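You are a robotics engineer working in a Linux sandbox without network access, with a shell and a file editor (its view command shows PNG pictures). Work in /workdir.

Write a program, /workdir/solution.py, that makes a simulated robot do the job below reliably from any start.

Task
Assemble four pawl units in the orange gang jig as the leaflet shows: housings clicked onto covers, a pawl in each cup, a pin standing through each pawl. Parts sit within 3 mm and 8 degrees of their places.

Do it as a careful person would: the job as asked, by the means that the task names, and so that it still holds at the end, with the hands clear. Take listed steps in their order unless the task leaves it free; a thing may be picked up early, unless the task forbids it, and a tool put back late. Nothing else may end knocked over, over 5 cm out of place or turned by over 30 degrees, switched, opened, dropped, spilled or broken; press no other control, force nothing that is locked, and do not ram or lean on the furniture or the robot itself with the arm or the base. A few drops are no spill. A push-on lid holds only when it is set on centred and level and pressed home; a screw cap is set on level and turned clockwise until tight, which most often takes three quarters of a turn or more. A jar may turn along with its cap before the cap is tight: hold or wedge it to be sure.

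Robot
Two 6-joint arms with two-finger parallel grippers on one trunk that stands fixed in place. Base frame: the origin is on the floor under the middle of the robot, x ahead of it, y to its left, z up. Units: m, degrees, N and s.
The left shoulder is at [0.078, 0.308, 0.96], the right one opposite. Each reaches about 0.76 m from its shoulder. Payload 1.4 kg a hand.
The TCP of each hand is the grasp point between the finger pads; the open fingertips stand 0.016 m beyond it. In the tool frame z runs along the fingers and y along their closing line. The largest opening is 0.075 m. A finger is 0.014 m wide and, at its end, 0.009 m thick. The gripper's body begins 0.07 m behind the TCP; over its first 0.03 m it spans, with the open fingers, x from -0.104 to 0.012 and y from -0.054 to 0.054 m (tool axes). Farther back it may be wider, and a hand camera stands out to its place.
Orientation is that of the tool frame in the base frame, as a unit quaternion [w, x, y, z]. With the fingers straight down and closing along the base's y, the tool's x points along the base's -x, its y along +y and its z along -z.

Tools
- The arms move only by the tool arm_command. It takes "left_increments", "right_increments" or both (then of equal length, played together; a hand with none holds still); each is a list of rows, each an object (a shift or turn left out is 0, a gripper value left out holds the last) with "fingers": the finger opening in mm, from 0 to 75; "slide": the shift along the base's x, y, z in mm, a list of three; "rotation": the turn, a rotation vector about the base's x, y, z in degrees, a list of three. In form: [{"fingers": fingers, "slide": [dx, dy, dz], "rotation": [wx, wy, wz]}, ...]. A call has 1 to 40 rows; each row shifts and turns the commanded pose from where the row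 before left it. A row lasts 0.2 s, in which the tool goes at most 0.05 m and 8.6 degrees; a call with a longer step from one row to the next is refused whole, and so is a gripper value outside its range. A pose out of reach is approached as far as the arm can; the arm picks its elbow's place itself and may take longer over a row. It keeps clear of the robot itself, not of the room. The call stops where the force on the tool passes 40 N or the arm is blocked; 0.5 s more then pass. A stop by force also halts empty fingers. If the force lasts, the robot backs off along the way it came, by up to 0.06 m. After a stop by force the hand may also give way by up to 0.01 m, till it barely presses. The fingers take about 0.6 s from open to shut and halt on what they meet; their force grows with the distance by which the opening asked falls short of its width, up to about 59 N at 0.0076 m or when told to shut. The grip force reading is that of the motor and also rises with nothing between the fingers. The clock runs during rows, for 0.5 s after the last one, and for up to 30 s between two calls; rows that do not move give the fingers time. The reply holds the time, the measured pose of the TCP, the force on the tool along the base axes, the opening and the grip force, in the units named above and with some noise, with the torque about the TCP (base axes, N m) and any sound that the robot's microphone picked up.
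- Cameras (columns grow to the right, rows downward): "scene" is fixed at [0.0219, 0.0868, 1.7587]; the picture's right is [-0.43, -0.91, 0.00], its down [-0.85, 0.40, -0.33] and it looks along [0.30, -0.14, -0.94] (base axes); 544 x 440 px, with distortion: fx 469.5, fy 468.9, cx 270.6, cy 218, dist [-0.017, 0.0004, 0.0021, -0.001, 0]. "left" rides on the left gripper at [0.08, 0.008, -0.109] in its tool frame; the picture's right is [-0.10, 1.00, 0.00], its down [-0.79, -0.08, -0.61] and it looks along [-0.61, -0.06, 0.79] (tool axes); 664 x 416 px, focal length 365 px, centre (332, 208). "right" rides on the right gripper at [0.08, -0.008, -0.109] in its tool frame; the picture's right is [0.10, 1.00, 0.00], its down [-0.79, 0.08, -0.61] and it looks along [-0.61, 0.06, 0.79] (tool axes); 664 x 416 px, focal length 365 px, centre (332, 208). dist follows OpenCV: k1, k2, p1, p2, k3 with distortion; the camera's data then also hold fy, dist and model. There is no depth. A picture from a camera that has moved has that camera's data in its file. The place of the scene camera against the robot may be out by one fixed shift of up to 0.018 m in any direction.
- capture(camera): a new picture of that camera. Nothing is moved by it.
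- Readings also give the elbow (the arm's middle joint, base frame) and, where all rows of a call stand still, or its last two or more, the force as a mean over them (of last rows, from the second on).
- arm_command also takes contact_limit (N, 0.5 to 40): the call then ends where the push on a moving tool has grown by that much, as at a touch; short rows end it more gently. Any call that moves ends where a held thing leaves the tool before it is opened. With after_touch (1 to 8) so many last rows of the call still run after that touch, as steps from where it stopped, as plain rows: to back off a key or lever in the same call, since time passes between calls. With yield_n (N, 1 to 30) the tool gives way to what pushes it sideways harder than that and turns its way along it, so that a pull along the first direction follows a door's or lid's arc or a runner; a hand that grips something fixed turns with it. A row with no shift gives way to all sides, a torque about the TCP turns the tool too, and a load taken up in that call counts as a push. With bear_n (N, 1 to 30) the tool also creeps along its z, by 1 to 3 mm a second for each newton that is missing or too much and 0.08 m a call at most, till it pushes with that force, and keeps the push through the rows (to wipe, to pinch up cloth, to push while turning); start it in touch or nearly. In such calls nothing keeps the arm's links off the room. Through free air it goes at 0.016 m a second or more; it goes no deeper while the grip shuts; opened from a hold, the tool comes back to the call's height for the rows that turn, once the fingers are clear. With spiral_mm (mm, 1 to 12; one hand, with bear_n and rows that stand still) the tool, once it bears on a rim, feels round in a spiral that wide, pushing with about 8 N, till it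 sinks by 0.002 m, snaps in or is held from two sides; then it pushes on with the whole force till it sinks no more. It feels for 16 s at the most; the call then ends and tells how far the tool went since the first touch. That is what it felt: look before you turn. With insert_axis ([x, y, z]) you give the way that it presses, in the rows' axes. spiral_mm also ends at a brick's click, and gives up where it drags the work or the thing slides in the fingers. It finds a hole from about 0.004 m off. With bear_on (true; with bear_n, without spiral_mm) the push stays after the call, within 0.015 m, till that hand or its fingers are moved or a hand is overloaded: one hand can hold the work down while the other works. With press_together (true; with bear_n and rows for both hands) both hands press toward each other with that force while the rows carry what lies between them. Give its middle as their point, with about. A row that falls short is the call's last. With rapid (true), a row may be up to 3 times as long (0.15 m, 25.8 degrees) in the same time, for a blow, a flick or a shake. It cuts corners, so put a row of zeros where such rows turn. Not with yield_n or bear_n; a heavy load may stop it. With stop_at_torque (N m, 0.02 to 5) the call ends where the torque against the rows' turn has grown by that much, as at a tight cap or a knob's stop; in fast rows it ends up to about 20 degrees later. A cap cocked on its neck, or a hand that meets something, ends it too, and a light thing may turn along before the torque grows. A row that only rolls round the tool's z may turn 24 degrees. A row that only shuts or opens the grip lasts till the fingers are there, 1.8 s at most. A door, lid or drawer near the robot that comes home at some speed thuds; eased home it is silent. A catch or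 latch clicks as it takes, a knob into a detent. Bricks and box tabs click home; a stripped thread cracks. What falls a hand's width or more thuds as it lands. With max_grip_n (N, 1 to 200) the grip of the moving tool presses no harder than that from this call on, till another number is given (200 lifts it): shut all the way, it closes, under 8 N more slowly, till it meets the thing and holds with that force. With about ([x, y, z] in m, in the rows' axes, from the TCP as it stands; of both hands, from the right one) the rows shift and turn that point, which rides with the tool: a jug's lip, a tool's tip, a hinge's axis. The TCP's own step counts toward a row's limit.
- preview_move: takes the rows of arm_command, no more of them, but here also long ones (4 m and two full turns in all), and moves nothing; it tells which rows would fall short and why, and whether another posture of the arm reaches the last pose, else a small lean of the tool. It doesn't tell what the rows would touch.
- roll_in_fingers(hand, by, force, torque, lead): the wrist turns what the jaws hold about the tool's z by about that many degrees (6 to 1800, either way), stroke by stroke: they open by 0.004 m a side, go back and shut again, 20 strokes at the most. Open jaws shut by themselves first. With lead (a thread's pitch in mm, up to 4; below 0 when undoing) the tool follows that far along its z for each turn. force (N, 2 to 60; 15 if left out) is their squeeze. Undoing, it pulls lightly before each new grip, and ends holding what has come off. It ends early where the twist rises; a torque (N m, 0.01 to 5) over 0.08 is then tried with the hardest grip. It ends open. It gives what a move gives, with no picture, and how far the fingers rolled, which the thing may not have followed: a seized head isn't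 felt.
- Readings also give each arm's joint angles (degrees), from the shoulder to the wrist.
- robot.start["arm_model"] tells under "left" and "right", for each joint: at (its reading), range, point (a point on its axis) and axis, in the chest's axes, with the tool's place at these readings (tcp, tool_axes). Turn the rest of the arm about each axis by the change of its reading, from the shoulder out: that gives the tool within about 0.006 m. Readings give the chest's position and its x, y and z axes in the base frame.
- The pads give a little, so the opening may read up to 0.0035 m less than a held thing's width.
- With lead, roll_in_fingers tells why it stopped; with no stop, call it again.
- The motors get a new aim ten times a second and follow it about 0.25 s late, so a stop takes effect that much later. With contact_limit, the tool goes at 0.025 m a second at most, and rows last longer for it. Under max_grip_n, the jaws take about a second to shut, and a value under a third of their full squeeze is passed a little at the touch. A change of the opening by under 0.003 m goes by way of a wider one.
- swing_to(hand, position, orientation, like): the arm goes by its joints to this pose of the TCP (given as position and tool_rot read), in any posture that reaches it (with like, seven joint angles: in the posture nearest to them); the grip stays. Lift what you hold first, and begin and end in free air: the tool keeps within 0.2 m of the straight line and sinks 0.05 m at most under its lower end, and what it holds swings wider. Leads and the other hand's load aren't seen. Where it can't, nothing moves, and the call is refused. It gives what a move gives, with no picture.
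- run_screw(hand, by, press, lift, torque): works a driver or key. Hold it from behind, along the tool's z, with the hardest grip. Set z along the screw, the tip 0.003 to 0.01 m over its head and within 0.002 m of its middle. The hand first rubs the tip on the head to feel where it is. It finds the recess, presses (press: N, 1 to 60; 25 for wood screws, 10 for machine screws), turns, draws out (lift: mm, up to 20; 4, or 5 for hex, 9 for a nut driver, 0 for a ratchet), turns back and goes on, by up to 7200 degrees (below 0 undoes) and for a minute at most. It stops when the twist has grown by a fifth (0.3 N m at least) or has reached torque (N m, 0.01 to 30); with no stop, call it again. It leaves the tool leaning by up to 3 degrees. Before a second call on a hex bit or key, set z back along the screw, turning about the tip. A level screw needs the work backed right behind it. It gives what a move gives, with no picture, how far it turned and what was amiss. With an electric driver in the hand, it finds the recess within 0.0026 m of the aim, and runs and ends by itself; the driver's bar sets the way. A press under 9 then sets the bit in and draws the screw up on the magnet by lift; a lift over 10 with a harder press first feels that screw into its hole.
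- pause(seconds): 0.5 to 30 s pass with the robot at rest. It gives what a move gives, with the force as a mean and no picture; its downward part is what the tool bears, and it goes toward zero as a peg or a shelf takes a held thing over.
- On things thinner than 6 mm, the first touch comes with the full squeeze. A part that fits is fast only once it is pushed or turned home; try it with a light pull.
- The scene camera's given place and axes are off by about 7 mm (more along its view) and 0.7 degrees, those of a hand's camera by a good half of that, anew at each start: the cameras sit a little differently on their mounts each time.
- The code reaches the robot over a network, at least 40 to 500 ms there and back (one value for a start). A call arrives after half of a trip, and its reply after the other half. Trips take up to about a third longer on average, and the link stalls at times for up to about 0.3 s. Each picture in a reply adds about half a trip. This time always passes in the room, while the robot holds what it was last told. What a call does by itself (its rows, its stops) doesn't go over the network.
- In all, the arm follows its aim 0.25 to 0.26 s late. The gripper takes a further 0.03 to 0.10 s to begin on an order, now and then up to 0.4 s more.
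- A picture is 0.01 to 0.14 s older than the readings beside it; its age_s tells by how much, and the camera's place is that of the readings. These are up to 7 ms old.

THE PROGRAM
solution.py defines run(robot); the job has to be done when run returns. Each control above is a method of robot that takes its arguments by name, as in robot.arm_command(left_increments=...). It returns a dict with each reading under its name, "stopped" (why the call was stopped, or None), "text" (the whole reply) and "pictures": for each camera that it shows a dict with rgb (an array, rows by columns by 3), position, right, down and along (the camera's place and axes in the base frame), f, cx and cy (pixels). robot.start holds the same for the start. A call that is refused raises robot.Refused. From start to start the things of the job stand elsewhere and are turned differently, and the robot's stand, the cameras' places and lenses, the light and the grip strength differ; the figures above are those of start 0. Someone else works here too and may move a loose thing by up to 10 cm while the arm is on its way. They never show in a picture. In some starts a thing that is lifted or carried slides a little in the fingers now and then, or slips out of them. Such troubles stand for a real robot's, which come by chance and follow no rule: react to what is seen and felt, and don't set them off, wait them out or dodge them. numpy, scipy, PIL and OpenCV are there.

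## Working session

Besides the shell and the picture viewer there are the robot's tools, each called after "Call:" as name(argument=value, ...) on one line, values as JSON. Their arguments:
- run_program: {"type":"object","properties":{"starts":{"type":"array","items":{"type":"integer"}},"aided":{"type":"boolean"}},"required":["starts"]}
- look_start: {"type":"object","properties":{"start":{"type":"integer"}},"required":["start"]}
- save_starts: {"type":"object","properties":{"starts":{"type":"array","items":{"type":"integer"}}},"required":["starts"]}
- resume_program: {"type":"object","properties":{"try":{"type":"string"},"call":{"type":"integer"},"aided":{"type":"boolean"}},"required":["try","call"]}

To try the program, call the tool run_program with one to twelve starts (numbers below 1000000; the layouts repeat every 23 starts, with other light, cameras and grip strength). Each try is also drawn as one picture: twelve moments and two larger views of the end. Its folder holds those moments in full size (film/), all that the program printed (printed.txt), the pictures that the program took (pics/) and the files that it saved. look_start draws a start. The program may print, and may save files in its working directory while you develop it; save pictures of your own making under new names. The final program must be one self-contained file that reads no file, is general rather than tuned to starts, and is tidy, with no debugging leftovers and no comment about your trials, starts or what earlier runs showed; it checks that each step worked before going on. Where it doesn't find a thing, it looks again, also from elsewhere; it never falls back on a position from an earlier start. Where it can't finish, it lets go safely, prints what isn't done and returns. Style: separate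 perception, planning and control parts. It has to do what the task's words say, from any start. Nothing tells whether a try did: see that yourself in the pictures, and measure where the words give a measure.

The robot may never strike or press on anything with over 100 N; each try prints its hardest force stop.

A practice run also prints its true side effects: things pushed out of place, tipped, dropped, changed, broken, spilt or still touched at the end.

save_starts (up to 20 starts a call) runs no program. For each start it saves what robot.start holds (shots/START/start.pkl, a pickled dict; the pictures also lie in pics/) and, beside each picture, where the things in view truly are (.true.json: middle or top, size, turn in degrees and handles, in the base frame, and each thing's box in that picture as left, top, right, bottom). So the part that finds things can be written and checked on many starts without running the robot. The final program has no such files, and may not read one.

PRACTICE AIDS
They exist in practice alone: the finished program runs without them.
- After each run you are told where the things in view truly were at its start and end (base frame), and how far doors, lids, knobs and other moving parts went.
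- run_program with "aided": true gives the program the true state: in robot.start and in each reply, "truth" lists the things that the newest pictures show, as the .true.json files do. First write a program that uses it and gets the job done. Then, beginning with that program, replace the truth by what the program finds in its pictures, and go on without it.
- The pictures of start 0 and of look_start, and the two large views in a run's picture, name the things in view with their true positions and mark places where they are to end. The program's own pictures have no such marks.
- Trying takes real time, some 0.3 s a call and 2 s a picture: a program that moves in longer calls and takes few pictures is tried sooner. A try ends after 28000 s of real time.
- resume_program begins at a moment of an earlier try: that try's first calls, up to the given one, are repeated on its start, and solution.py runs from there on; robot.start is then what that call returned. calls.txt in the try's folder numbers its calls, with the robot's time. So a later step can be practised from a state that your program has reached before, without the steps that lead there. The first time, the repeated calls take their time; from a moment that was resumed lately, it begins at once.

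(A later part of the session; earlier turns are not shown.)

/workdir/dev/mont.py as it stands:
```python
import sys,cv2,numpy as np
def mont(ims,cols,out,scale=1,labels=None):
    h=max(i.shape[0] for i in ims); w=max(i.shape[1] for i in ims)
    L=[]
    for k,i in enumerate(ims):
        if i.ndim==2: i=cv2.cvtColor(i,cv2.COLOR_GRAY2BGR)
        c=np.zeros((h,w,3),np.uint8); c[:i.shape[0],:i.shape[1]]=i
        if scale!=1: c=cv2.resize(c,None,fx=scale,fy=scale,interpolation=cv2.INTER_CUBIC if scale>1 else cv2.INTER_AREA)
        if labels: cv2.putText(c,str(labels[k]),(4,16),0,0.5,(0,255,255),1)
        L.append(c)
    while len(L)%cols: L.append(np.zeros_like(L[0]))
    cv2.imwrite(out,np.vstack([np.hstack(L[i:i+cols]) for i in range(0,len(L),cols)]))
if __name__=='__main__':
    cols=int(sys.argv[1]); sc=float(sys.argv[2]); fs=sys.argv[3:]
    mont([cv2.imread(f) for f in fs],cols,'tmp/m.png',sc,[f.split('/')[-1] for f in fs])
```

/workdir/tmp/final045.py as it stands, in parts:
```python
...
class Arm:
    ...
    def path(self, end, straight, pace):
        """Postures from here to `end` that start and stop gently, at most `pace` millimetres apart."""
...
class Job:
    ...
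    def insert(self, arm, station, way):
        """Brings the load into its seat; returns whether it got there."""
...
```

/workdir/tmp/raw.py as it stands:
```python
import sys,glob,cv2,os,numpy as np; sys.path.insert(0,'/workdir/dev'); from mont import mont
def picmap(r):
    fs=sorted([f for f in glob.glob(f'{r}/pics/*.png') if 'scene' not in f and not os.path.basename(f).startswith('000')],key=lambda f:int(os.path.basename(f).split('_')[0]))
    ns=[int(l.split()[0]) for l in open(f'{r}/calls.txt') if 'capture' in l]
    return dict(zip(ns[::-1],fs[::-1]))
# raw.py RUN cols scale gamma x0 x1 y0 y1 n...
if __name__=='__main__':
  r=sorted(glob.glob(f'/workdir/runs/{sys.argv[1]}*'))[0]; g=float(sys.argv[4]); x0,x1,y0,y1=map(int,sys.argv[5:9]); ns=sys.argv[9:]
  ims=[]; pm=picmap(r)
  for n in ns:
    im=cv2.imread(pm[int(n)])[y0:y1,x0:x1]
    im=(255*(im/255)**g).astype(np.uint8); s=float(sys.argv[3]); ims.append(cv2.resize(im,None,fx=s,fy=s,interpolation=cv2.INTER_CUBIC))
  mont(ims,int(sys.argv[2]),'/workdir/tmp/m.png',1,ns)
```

```bash
cd /workdir; cat > tmp/ends2.py <<'EOF'
import sys,glob,cv2,numpy as np; sys.path.insert(0,'/workdir/dev'); sys.path.insert(0,'/workdir/tmp')
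from mont import mont
from raw import picmap
ims=[];lab=[]
r=f'/workdir/runs/{sys.argv[1]}'
pm=picmap(r); ns=sorted(pm)[-int(sys.argv[2]):]
for n in ns:
    im=cv2.imread(pm[n])[32:202,242:422]
    im=(255*(im/255)**0.7).astype(np.uint8)
    ims.append(cv2.resize(im,None,fx=1.2,fy=1.2,interpolation=cv2.INTER_CUBIC)); lab.append(f'{n}')
mont(ims,8,'/workdir/tmp/m.png',1,lab)
EOF
python3 tmp/ends2.py 045_start135 48; ls runs/045_start135/film; cat src/e_scene.py
```

```text
00_0s.png
01_63s.png
02_118s.png
03_199s.png
04_327s.png
05_513s.png
06_838s.png
07_1038s.png
08_1299s.png
09_1601s.png
10_1974s.png
11_2340s.png


class Scene:
    """All that is known of the table and of the two hands."""

    def __init__(self, start):
        self.belief, self.bodies, self.views = Belief(), [], []
        self.rigs = {side: Rig(self.belief, start, side) for side in SIDES}

    def all(self, *kinds):
        return [body for body in self.bodies if body.kind in kinds]

    def one(self, kind):
        return next(iter(self.all(kind)), None)

    def standing(self):
        return [body for body in self.bodies if not body.carrier]

    def others(self, view, body):
        """The bodies that may hide this one in a view, or show behind it."""
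        carried = (view.rig.hand, view.rig.held) if body.carrier else ()
        return [other for other in (*carried, *self.standing())
                if other not in (body, None) and other.kind != "leaflet"]

    def put(self, body, frame, noise, parents=()):
        """Gives a body a new pose, whose error hangs on those of the parents."""
        body.pose = frame
        self.belief.tie(body, noise, parents)
        if body not in self.bodies:
            self.bodies.append(body)

    def put_on(self, body, support, relative, noise):
        self.put(body, support.pose @ relative, noise, [(support, adjoint(inv(relative)))])

    def put_seen(self, body, frame, view, noise):
        """Enters a body at the height of `frame` on the sight line from a view."""
        to_world = np.kron(np.eye(2), frame[:3, :3])
        ray = frame[:3, 3] - view.pose[:3, 3]
        level = np.diag([1.0, 1, 1, 0, 0, 1])
        level[:3, 2] -= ray / ray[2]
        self.put(body, frame, to_world.T @ noise @ to_world,
                 [(view, to_world.T @ level @ to_world @ adjoint(inv(frame) @ view.pose))])

    def forget(self, body):
        self.bodies.remove(body)
        self.belief.drop(body)

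    def bench(self):
        """The near right and far left corner of the bench; a cautious guess while the rack is unknown."""
        rack = self.one("rack")
        return np.add(BENCH, rack.pose[:2, 3]) if rack else np.array([(300, -450), (900, 450)])

    def grab(self, rig, body, grasp):
        """Moves a body into the hand, whose pads have centred it and squared it up."""
        frame, pinch = inv(rig.camera()) @ body.pose @ grasp.pose @ inv(grasp.settled), grasp.pinch
        parents = [(node, -adjoint(inv(frame)) @ matrix) for node, matrix in rig.camera_parents()]
        self.put(body, frame, np.zeros((6, 6)), [(body, np.eye(6)), *parents])
        body.carrier, rig.held, rig.grasp, rig.sureness, rig.sightings = rig.side, body, grasp, 1.0, []
        self.stir(rig, (0.3, 2, 0.2), (2, 1.5, 2.5))
        self.belief.loosen(body, spread(0, (0, 0, 4 * (body.kind == "pawl"))))
        in_hand = inv(rig.hand.pose) @ body.pose
        closing = in_hand[1, :3]
        square = np.array([AHEAD, LEFT] if abs(closing[2]) > 0.7 else [UP])
        rows = np.vstack([np.r_[closing, np.cross(pinch, closing)], np.c_[0 * square, np.cross(square, closing)]])
        askew = (2.5 if body.kind == "pin" else 0.8) * DEG
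        self.belief.measure([body, rig.hand], np.c_[rows, -rows @ adjoint(inv(in_hand))],
                            -np.r_[apply(in_hand, pinch)[1], square @ closing], [0.2] + [askew] * len(square))

    def stir(self, rig, shift, angle):
        """Allows that the held body has moved by so much, in the tool's axes, about where it is pinched."""
        body = rig.held
        lever = adjoint(pose(rig.grasp.pinch, (inv(body.pose) @ rig.hand.pose)[:3, :3]))
        self.belief.loosen(body, lever @ spread(shift, angle) @ lever.T)

    def let_go(self, rig, shift, angle):
        """Leaves the held body where the hand has it, give or take so much."""
        body, rig.held = rig.held, None
        parents = [(node, adjoint(inv(body.pose)) @ matrix) for node, matrix in rig.camera_parents()]
        self.put(body, rig.camera() @ body.pose, spread(shift, angle), [(body, np.eye(6)), *parents])
        body.carrier = None

    def observe(self, side, picture):
        """Takes a picture in: first the fingers or what they hold, then all that stands in view."""
        rig = self.rigs[side]
        rig.follow(camera_pose(picture) @ inv(rig.mount))
        view = View(picture, rig)
        self.belief.tie(view, spread(0.1, 0.02), rig.camera_parents())
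        self.views.append(view)
        if len(self.views) > 16:
            self.belief.drop(self.views.pop(0))
        if not rig.held:
            self.track_hand(view)
        elif rig.held.kind == "pin":
            self.track_tip(view)
        else:
            self.track_load(view)
        view.mask_out([body for body in (rig.hand, rig.held) if body])
        self.track(view, [body for body in self.standing() if worth_tracking(view, body)])
        return view

    def track(self, view, bodies):
        """Fits bodies to a view, leaving out those that the picture doesn't bear out."""
        while bodies:
            fit = Fit(self, [view], bodies)
            view.scores.update({body: (fit.shares[body], fit.lengths[body]) for body in bodies})
            kept = [body for body in bodies if fit.shares[body] > body.least_share]
            if not any(fit.lengths[body] for body in bodies if body not in kept):
                fit.commit()
                break
            bodies = kept
        for body, (share, length) in view.scores.items():
            if length > (50 if body.small else 130):
                body.misses = body.misses + 1 if share < body.least_share else 0

    def track_hand(self, view):
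        """Fits the fingers; while their place is open to doubt, from several starting points."""
        rig, hand = view.rig, view.rig.hand
        self.belief.fade(rig.bloom, np.r_[np.ones(len(CUES)), 0], 0.6)
        doubt = np.sqrt(np.diag(self.belief.of(hand))[:2])
        shifts = grid((-1, 0, 1), (-1, 0, 1)) * doubt if doubt.min() > 1 else np.zeros((1, 2))
        fit = max((Fit(self, [view], [hand], np.r_[np.zeros(6), shift]) for shift in shifts),
                  key=lambda fit: fit.shares[hand])
        view.scores[hand] = fit.shares[hand], fit.lengths[hand]
        if fit.shares[hand] > 0.62:
            fit.commit()

    def track_load(self, view):
        """Fits what the hand holds; where that fits badly, tries whether it has slid or turned in the fingers."""
        rig, body = view.rig, view.rig.held
        start, cov, pinch = body.pose, self.belief.cov.copy(), pose(rig.grasp.pinch)
        closing = (inv(start) @ rig.hand.pose)[:3, 1]

        def tried(shift, spin=0, swing=0):
            body.pose, self.belief.cov = start, cov.copy()
            self.stir(rig, (shift, shift / 8, shift), (shift, 4 * shift, shift))
            body.pose = start @ pinch @ pose(rotation=rot(swing * DEG * closing) @ turn(UP, spin * DEG)) @ inv(pinch)
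            self.belief.loosen(body, spread(0, (0, 0, 5 * shift * (body.kind == "pawl"))))
            fit = Fit(self, [view], [body])
            return fit.shares[body] - shift / 20 - abs(swing) / 300, fit, body.pose, self.belief.cov

        trials = [tried(0)]
        if trials[0][0] < 0.9 * rig.sureness:
            trials.append(tried(0.7))
        if max(trial[0] for trial in trials) < max(0.75 * rig.sureness, 0.45):
            spins = range(-45, 46, 15) if body.kind == "pawl" else [0]
            trials += [tried(1.5, spin, swing) for spin, swing in grid(spins, (-16, 0, 16))]
        length = trials[0][1].lengths[body]
        _, fit, frame, best_cov = max(trials, key=lambda trial: (trial[0] - 0.3) * min(trial[1].lengths[body], length))
        view.scores[body] = fit.shares[body], fit.lengths[body]
        body.pose, self.belief.cov = start, cov
        if fit.shares[body] > 0.45:
            body.pose, self.belief.cov = frame, best_cov
            fit.commit()
            rig.sureness = (rig.sureness + fit.shares[body]) / 2

    def track_tip(self, view):
        """Fits a held pin by its tip, which alone shows how it has swung, while that is clear of other things."""
        rig, pin, deviations = view.rig, view.rig.held, np.array([0.5, 0.8])
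        tip = pin.pose[:3, 3]
        if first_met(view, tip + 1.5 * np.r_[np.eye(3), -np.eye(3)], self.others(view, pin)).max() >= 0:
            return
        rig.sightings = [view, *rig.sightings[:4]]
        offset, merit = tip_offset(rig.sightings, pin)
        if merit > 0.4 and len(rig.sightings) > 1:
            rows = np.c_[np.eye(2), -tip[:2] / tip[2]] @ pin.pose[:3, :3] @ np.eye(3, 6) * view.focal / tip[2]
            if offset @ np.linalg.solve(rows @ self.belief.of(pin) @ rows.T + np.diag(deviations ** 2), offset) > 9:
                self.stir(rig, (0.4, 0.1, 0.4), (2.5, 5, 0))
            self.belief.measure([pin], rows, offset, deviations)
            view.scores[pin] = merit, 0

    def rest_tip(self, support, levels):
        """Takes a held pin that the newest picture has near one of a body's levels to be standing on it."""
        view = self.views[-1]
        pin = view.rig.held
        relative = inv(support.pose) @ view.pose @ pin.pose
        gap, row = min(np.subtract(levels, relative[2, 3]), key=abs), np.r_[relative[2, :3], 0, 0, 0]
        if abs(gap) < 2.5:
            rows = np.r_[row, row @ adjoint(inv(pin.pose)), -row @ adjoint(inv(relative))]
            self.belief.measure([pin, view, support], rows[None], [gap], [0.4])

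    def rest_gap(self, kind, frame):
        """How far a part would have to rise or sink from a pose to rest on the table or on a larger body."""
        lifts = np.arange(-10, 10.1)
        corners = apply(raised(frame, lifts), shape_of(kind).corners)
        room = np.min([corners[..., 2], *(body.shape.distance(apply(inv(body.pose), corners))
                                          for body in self.standing() if not body.small)], axis=(0, 2))
        return np.abs(lifts[(room > 0) & (room < 1.6)]).min(initial=10)

    def adopt(self, views, guesses, least_share, least_length):
        """Enters the best of some guesses (kind, pose, noise) at one new body, if the views bear it out."""
        def tried(kind, frame, noise):
            body = Body(kind, frame)
            self.put_seen(body, frame, views[-1], noise)
            return body, Fit(self, views, [body])

        merits = []
        for guess in guesses:
            body, fit = tried(*guess)
            good = fit.shares[body] > least_share and fit.lengths[body] > least_length
            rests = ramp(self.rest_gap("pawl", fit.poses[body]), 14, 2) if body.kind == "pawl" else 1
            merits.append(good * rests * fit.shares[body] * fit.lengths[body] ** 0.25)
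            self.forget(body)
        if max(merits, default=0) == 0:
            return None
        body, fit = tried(*guesses[np.argmax(merits)])
        fit.commit()
        views[-1].scores[body] = fit.shares[body], fit.lengths[body]
        return body


def tip_offset(views, pin):
    """How many pixels from its expected place a held pin's tip shows, and how clearly.

    The pin mirrors whatever is near, so its outline is sought as any change of colour that stays in
    one place through several views, newest first. The fingers' edges don't count.
    """
    tip, head = views[0].pixels(apply(pin.pose, np.outer((0, PIN_LENGTH), UP)))
    way, cone = unit(tip - head), views[0].pixels(apply(pin.pose, pin.shape.lumps()[0]))
    normals = arc(0, 0, 1, -90, 90, 9) @ [way, way[::-1] * (1, -1)]
    outline, flank = cone[(cone @ normals.T).argmax(0)], np.outer((1.5, 3, 5, 7, 9), way)
    outline = np.r_[outline[0] - flank, outline, outline[-1] - flank]
    normals = np.pad(normals, ((len(flank), len(flank)), (0, 0)), "edge")
    shifts, merit = grid(np.arange(-8, 8.1, 0.25), np.arange(-9, 9.1, 0.25)), 0
    pixels = outline + shifts[:, None] * ((outline - head) @ way / np.linalg.norm(tip - head))[:, None]
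    free = sample(views[0].covered([views[0].rig.hand], 1), pixels) == 0
    groups = np.repeat(np.eye(3), (7, 5, 7), axis=0)
    for age, view in enumerate(views):
        colours = np.log(cv2.GaussianBlur(view.rgb, (0, 0), 0.6) + 25)
        profile = [sample(colours, pixels + k * normals) for k in (-2.25, -0.75, 0.75, 2.25)]
        inside, across, outside = np.linalg.norm(np.diff(profile, axis=0), axis=-1)
        sharpness = (2 * across - inside - outside) / (2 * across + inside + outside + 0.06)
        sides = (free * sharpness) @ groups / np.maximum(free @ groups, 3)
        merit += 0.75 ** age * (sides.mean(1) + sides.min(1)) / 2
    best = np.argmax(merit - shifts ** 2 @ (0.001, 0.0015))
    return shifts[best], merit[best]


def worth_tracking(view, body):
    middle = apply(inv(view.pose), body.middle)
    reach = 260 if body.small else 520
    near = 20 < middle[2] and np.linalg.norm(middle) < reach + body.shape.radius
    return near and body.kind != "leaflet" and not body.buried \
        and view.inside(view.pixels(middle), -body.shape.radius * view.focal / middle[2])


def outline_stencils(kind, material, height, cell, yaws):
    """For each yaw, the directions that lead inward across a shape's rim at some height, as a complex grid."""
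    shape = shape_of(kind)
    rim = shape.rim & (shape.cues == material) & (np.abs(shape.points[:, 2] - height) < 7)
    half = int(np.linalg.norm(shape.points[rim, :2], axis=1).max() / cell) + 2
    stencils = np.zeros((len(yaws), 2 * half + 1, 2 * half + 1), np.complex64)
    for stencil, rotation in zip(stencils, turn(UP, yaws * DEG)):
        cells = np.round(shape.points[rim] @ rotation[:2].T / cell).astype(int) + half
        inward = -shape.first[rim] @ rotation[:2].T @ (1, 1j)
        np.add.at(stencil, tuple(cells.T), inward * shape.length[rim] / shape.length[rim].sum())
    return stencils


def outline_scores(views, material, points, stencils):
    """How well each stencil fits the directions in which a material begins, at each point of a plane grid."""
    total, count = 0, 0
    for view in views:
        pixels = view.project(points)
        seen = view.shows(pixels) & (np.linalg.norm(points - view.pose[:3, 3], axis=-1) < 640)
        level = sample(view.material(material), pixels)
        slope = ndimage.gaussian_filter(level, 1.2, (1, 0)) + 1j * ndimage.gaussian_filter(level, 1.2, (0, 1))
        total, count = total + seen * slope / (np.abs(slope) + 0.04), count + seen
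    field = np.pad(np.complex64(total / np.maximum(count, 1)), stencils.shape[1] // 2)
    return signal.fftconvolve(field[None], stencils[:, ::-1, ::-1].conj(), "valid", (1, 2)).real


def level_grid(xs, ys, height):
    return np.stack(np.broadcast_arrays(xs[:, None], ys, height), -1)


def find_outlines(views, kind, material, height, cell, yaws, least):
    """Yields places on the table where the pictures show a shape's outline, best first, each as its likeliest poses."""
    points = level_grid(np.arange(130, 860, cell), np.arange(-680, 680, cell), height)
    scores = outline_scores(views, material, points, outline_stencils(kind, material, height, cell, yaws))
    for _ in range(6):
        if scores.max() < least:
            return
        place = np.unravel_index(scores.argmax(), scores.shape)[1:]
        near = np.linalg.norm(points - points[place], axis=-1) < 45
        local, frames = scores[:, near], []
        for _ in range(2):
            k, cell_index = np.unravel_index(local.argmax(), local.shape)
            frames.append(flat_pose(*points[near][cell_index, :2], 0, yaws[k]))
            local[np.abs((yaws - yaws[k] + 180) % 360 - 180) < 25] = -1
        scores[:, near] = -1
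        yield frames


def is_taken(scene, point, margin):
    """Whether a point on the table lies near the middle of a known shell, or under a fixture."""
    return any(np.linalg.norm((body.middle - point)[:2]) < 45 for body in scene.all("cover", "housing")
               if not body.carrier) or \
        any(body.shape.distance(apply(inv(body.pose), point)) < margin
            for body in scene.all("jig", "strip", "rack", "leaflet"))


def discover(scene, view):
    """Looks in one view for the fixtures, covers and housings that are still unknown."""
    def on_table(shift, angle):
        return spread((shift, shift, 0.2), (0.15, 0.15, angle))

    if not scene.one("jig"):
        for frames in find_outlines([view], "jig", "orange", PLATE, 6, np.arange(-45, 45, 5), 0.4):
            guesses = [("jig", frames[0] @ flat_pose(0, 0, 0, yaw), on_table(6, 3)) for yaw in (0, 90, 180, 270)]
            if scene.adopt([view], guesses, 0.6, 900):
                break
    if not (scene.one("strip") and scene.one("rack")):
        for frames in find_outlines([view], "strip", "blue", 7, 3, np.arange(-90, 90, 4), 0.55):
            if not is_taken(scene, frames[0][:3, 3], 30):
                scene.adopt([view], [(kind, frames[0], on_table(4, 3)) for kind in ("strip", "rack")
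                                     if not scene.one(kind)], 0.6, 200)
    if len(scene.all("cover", "housing")) < 2 * len(STATIONS):
        for like, least in (("cover", 0.55), ("housing", 0.3)):
            for frames in find_outlines([view], like, "white", RIM_HEIGHTS[like], 2.5, np.arange(-180, 180, 10), least):
                if not is_taken(scene, frames[0][:3, 3], 15):
                    scene.adopt([view], [(kind, frame, on_table(4, 6))
                                         for kind in ("cover", "housing") for frame in frames], 0.65, 130)


def fallen_poses(views, kind, centre, count=8):
    """The distinct poses around a point, however raised and tilted, in which a shell's rim best fits some views."""
    height, yaws, span, found = RIM_HEIGHTS[kind], np.arange(-180, 180, 12), np.arange(-144, 144, 3), []
    stencils, flat = outline_stencils(kind, "white", height, 3, yaws), level_grid(span, span, 0)
    for lean in even_leans(26, 52):
        reach = 35 + 110 * np.hypot(*lean[:2, 2])
        for level in np.arange(-reach, reach, 10):
            points = apply(pose(centre * (1, 1, 0) + 38 * UP + level * lean[:, 2], lean), flat)
            scores = outline_scores(views, "white", points, stencils) * (np.abs(points[..., 2] - 38) < 35)
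            k, *place = np.unravel_index(scores.argmax(), scores.shape)
            found.append((scores.max(), pose(points[tuple(place)], lean) @ flat_pose(0, 0, -height, yaws[k])))
    frames = []
    for _, frame in sorted(found, key=lambda entry: -entry[0]):
        if len(frames) < count and all(np.any(np.greater(apart(frame, other), (12, 16))) for other in frames):
            frames.append(frame)
    return frames


def discover_fallen(scene, views, kind, centre):
    """Looks in several views for a cover or housing that has fallen onto other things near a point."""
    if len(views) > 1:
        bare = [copy.copy(view) for view in views]
        for view in bare:
            view.mask_out(scene.all("cover", "housing"))
        scene.adopt(views, [(kind, frame, spread(3, 6)) for frame in fallen_poses(bare, kind, centre)], 0.6, 300)


def discover_leaflet(scene, views):
    for frames in find_outlines(views, "leaflet", "white", 1, 5, np.arange(-30, 31, 3), 0.35):
        if frames[0][0, 3] > 450:
            scene.put(Body("leaflet", frames[0]), frames[0], spread(5, 2))
            return
```

View /workdir/tmp/m.png

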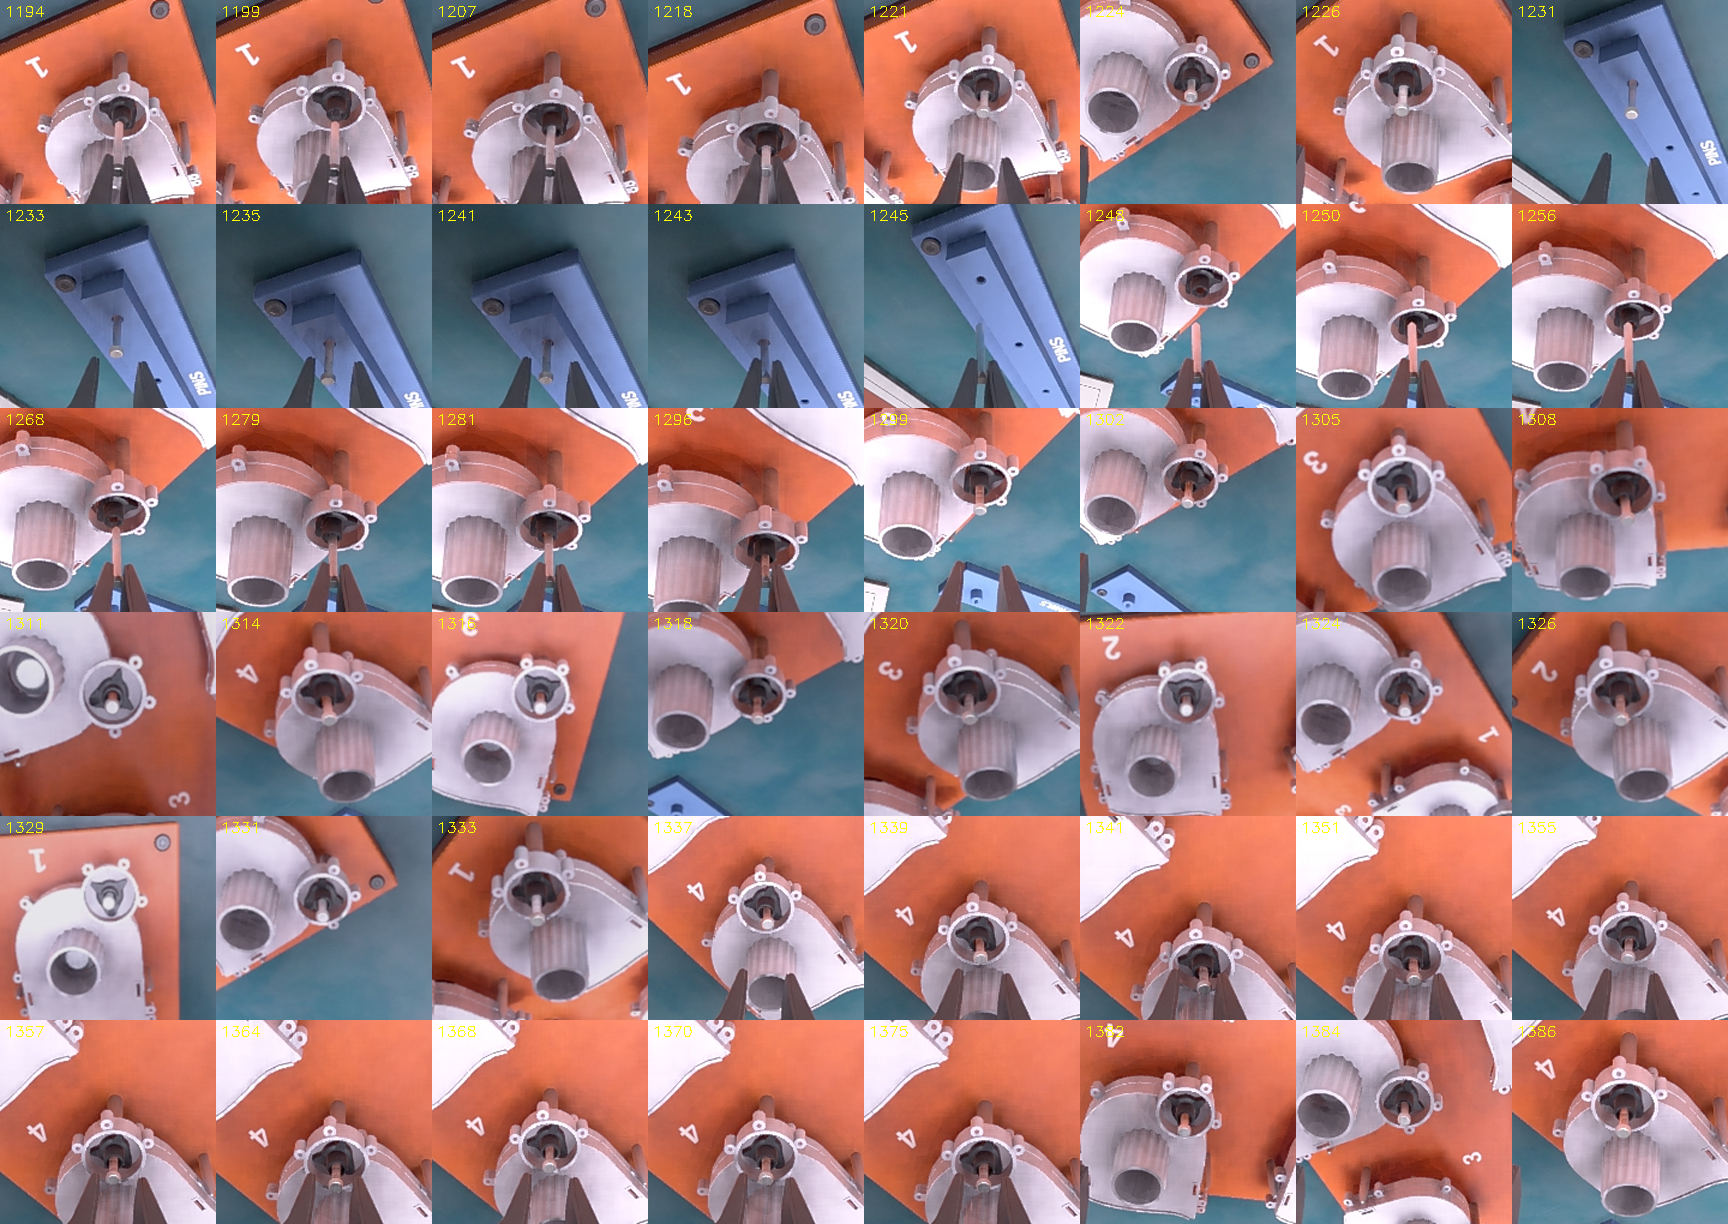

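```bash
cd /workdir; ls -la runs/044_start125 runs/044_start125/* | head -20; cat runs/044_start125/printed.txt 2>/dev/null | tail -5; ls -lt dev tmp | head -70; cat runs/045_start139/printed.txt; ls runs/045_start139/pics | head -8; cat runs/045_start139/pics/$(ls runs/045_start139/pics | grep json | sed -n 200p)
```

```text
-rw-r--r-- 1 agent agent 18316113 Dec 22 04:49 runs/044_start125/ck248.pkl
-rw-r--r-- 1 agent agent 16050107 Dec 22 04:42 runs/044_start125/ck30.pkl
-rw-r--r-- 1 agent agent 18428880 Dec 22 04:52 runs/044_start125/ck312.pkl
-rw-r--r-- 1 agent agent 18428651 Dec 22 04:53 runs/044_start125/ck371.pkl
-rw-r--r-- 1 agent agent 18399367 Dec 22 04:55 runs/044_start125/ck407.pkl
-rw-r--r-- 1 agent agent 18430417 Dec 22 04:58 runs/044_start125/ck490.pkl
-rw-r--r-- 1 agent agent 18399933 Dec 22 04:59 runs/044_start125/ck531.pkl
-rw-r--r-- 1 agent agent 18428901 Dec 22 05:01 runs/044_start125/ck580.pkl
-rw-r--r-- 1 agent agent 18431354 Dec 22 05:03 runs/044_start125/ck651.pkl
-rw-r--r-- 1 agent agent 18431806 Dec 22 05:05 runs/044_start125/ck721.pkl
-rw-r--r-- 1 agent agent 18431143 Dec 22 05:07 runs/044_start125/ck814.pkl
-rw-r--r-- 1 agent agent    72974 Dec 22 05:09 runs/044_start125/log.txt
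-rw-r--r-- 1 agent agent        0 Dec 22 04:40 runs/044_start125/printed.txt
-rw-r--r-- 1 agent agent   609361 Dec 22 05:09 runs/044_start125/raw.pkl
-rw-r--r-- 1 agent agent   153619 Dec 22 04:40 runs/044_start125/solution.py

runs/044_start125:
total 196412
drwxr-xr-x   5 agent agent     4096 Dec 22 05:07 .
drwxr-xr-x 121 agent agent     4096 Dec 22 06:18 ..
tmp:
total 26860
-rw-r--r--  1 agent agent  3198662 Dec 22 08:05 m.png
-rw-r--r--  1 agent agent      479 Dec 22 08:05 ends2.py
-rw-r--r--  1 agent agent      531 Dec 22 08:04 ends.py
-rw-r--r--  1 agent agent      793 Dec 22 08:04 t139.py
-rw-r--r--  1 agent agent   144686 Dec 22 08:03 final045.py
-rw-r--r--  1 agent agent        0 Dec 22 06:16 log.txt
-rw-r--r--  1 agent agent        0 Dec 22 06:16 raw.pkl
-rw-r--r--  1 agent agent      109 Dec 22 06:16 tg.py
-rw-r--r--  1 agent agent      331 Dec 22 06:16 e202.py
-rw-r--r--  1 agent agent     2730 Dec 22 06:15 a.txt
-rw-r--r--  1 agent agent     2575 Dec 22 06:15 b.txt
-rw-r--r--  1 agent agent     1375 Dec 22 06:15 t117.py
-rw-r--r--  1 agent agent     1438 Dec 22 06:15 e201.py
-rw-r--r--  1 agent agent   153619 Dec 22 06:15 sol044.py
-rw-r--r--  1 agent agent      139 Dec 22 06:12 t116.py
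-rw-r--r--  1 agent agent      457 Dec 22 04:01 t43.py
-rw-r--r--  1 agent agent      794 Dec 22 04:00 e200.py
-rw-r--r--  1 agent agent      370 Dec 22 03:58 t42.py
-rw-r--r--  1 agent agent 18287956 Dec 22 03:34 f115.pkl
-rw-r--r--  1 agent agent      606 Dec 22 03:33 e96.py
-rw-r--r--  1 agent agent     1217 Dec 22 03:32 t115.py
-rw-r--r--  1 agent agent     2824 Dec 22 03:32 e95.py
-rw-r--r--  1 agent agent     8659 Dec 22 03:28 e94.py
-rw-r--r--  1 agent agent      308 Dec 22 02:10 dryB.txt
-rw-r--r--  1 agent agent      309 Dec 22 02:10 dryA.txt
-rw-r--r--  1 agent agent      524 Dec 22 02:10 e93.py
drwxr-xr-x 23 agent agent     4096 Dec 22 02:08 dry
-rw-r--r--  1 agent agent     1089 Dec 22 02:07 e92.py
-rw-r--r--  1 agent agent     1092 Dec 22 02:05 unused.py
-rw-r--r--  1 agent agent      527 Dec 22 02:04 pv.py
-rw-r--r--  1 agent agent      830 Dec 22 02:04 e91.py
-rw-r--r--  1 agent agent     2567 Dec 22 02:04 e90.py
-rw-r--r--  1 agent agent     1233 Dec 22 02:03 q6.py
-rw-r--r--  1 agent agent      939 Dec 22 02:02 q5.py
-rw-r--r--  1 agent agent      311 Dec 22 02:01 q4.py
-rw-r--r--  1 agent agent      563 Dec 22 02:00 fin.py
-rw-r--r--  1 agent agent     1212 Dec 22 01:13 e2.py
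-rw-r--r--  1 agent agent     4291 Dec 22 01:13 q2a.txt
-rw-r--r--  1 agent agent     4144 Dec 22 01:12 q2b.txt
-rw-r--r--  1 agent agent     1416 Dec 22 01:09 q3.py
-rw-r--r--  1 agent agent      829 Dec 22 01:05 q2.py
-rw-r--r--  1 agent agent     1626 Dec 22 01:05 e1.py
-rw-r--r--  1 agent agent     1113 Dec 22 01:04 q1.py
-rw-r--r--  1 agent agent  1119786 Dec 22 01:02 m1.png
-rw-r--r--  1 agent agent     1339 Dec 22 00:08 m7.py
-rw-r--r--  1 agent agent     7634 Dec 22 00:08 e62.py
-rw-r--r--  1 agent agent     1048 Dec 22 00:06 m6.py
-rw-r--r--  1 agent agent      893 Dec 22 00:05 m5.py
-rw-r--r--  1 agent agent     1020 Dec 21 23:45 m4.py
-rw-r--r--  1 agent agent      298 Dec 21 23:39 m3.py
-rw-r--r--  1 agent agent      723 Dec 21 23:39 e61.py
-rw-r--r--  1 agent agent     5456 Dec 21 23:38 e60.py
-rw-r--r--  1 agent agent      486 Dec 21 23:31 rw.py
-rw-r--r--  1 agent agent     1059 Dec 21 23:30 m2.py
-rw-r--r--  1 agent agent      480 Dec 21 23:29 e7.py
-rw-r--r--  1 agent agent      721 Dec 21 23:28 m1.py
-rw-r--r--  1 agent agent      804 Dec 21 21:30 e6.py
-rw-r--r--  1 agent agent     1087 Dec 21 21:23 e5.py
-rw-r--r--  1 agent agent     2651 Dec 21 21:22 e4.py
-rw-r--r--  1 agent agent      606 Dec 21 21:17 e3.py
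-rw-r--r--  1 agent agent     9161 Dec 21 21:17 p8a.txt
-rw-r--r--  1 agent agent     7795 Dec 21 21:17 p8b.txt
-rw-r--r--  1 agent agent     1871 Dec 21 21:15 p8.py
-rw-r--r--  1 agent agent     1692 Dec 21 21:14 p10.py
-rw-r--r--  1 agent agent     7426 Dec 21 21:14 p9_036_start94.pkl
-rw-r--r--  1 agent agent     6351 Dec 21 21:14 p9_036_start110.pkl
-rw-r--r--  1 agent agent     1239 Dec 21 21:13 p9.py
-rw-r--r--  1 agent agent   312065 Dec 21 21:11 m3.png
Trouble: a pawl is not where it was.
Trouble: no pawl can be picked up.
Trouble: no pawl can be picked up.
Trouble: no pawl can be picked up.
Trouble: no pawl can be picked up.
Trouble: no pawl can be picked up.
Trouble: no pawl can be picked up.
Trouble: no pawl can be picked up.
Trouble: no pawl can be picked up.
Not done: station 3 lacks its pawl, pin.
000_left.json
000_left.png
000_right.json
000_right.png
000_scene.json
000_scene.png
001_left.json
001_left.png
{"position": [0.2318, 0.5321, 0.9135], "right": [-0.4118, 0.9111, 0.0141], "down": [0.7003, 0.3066, 0.6447], "along": [0.5831, 0.2755, -0.7644], "f": 364.9, "cx": 332.0, "cy": 208.0, "age_s": 0.037}
```

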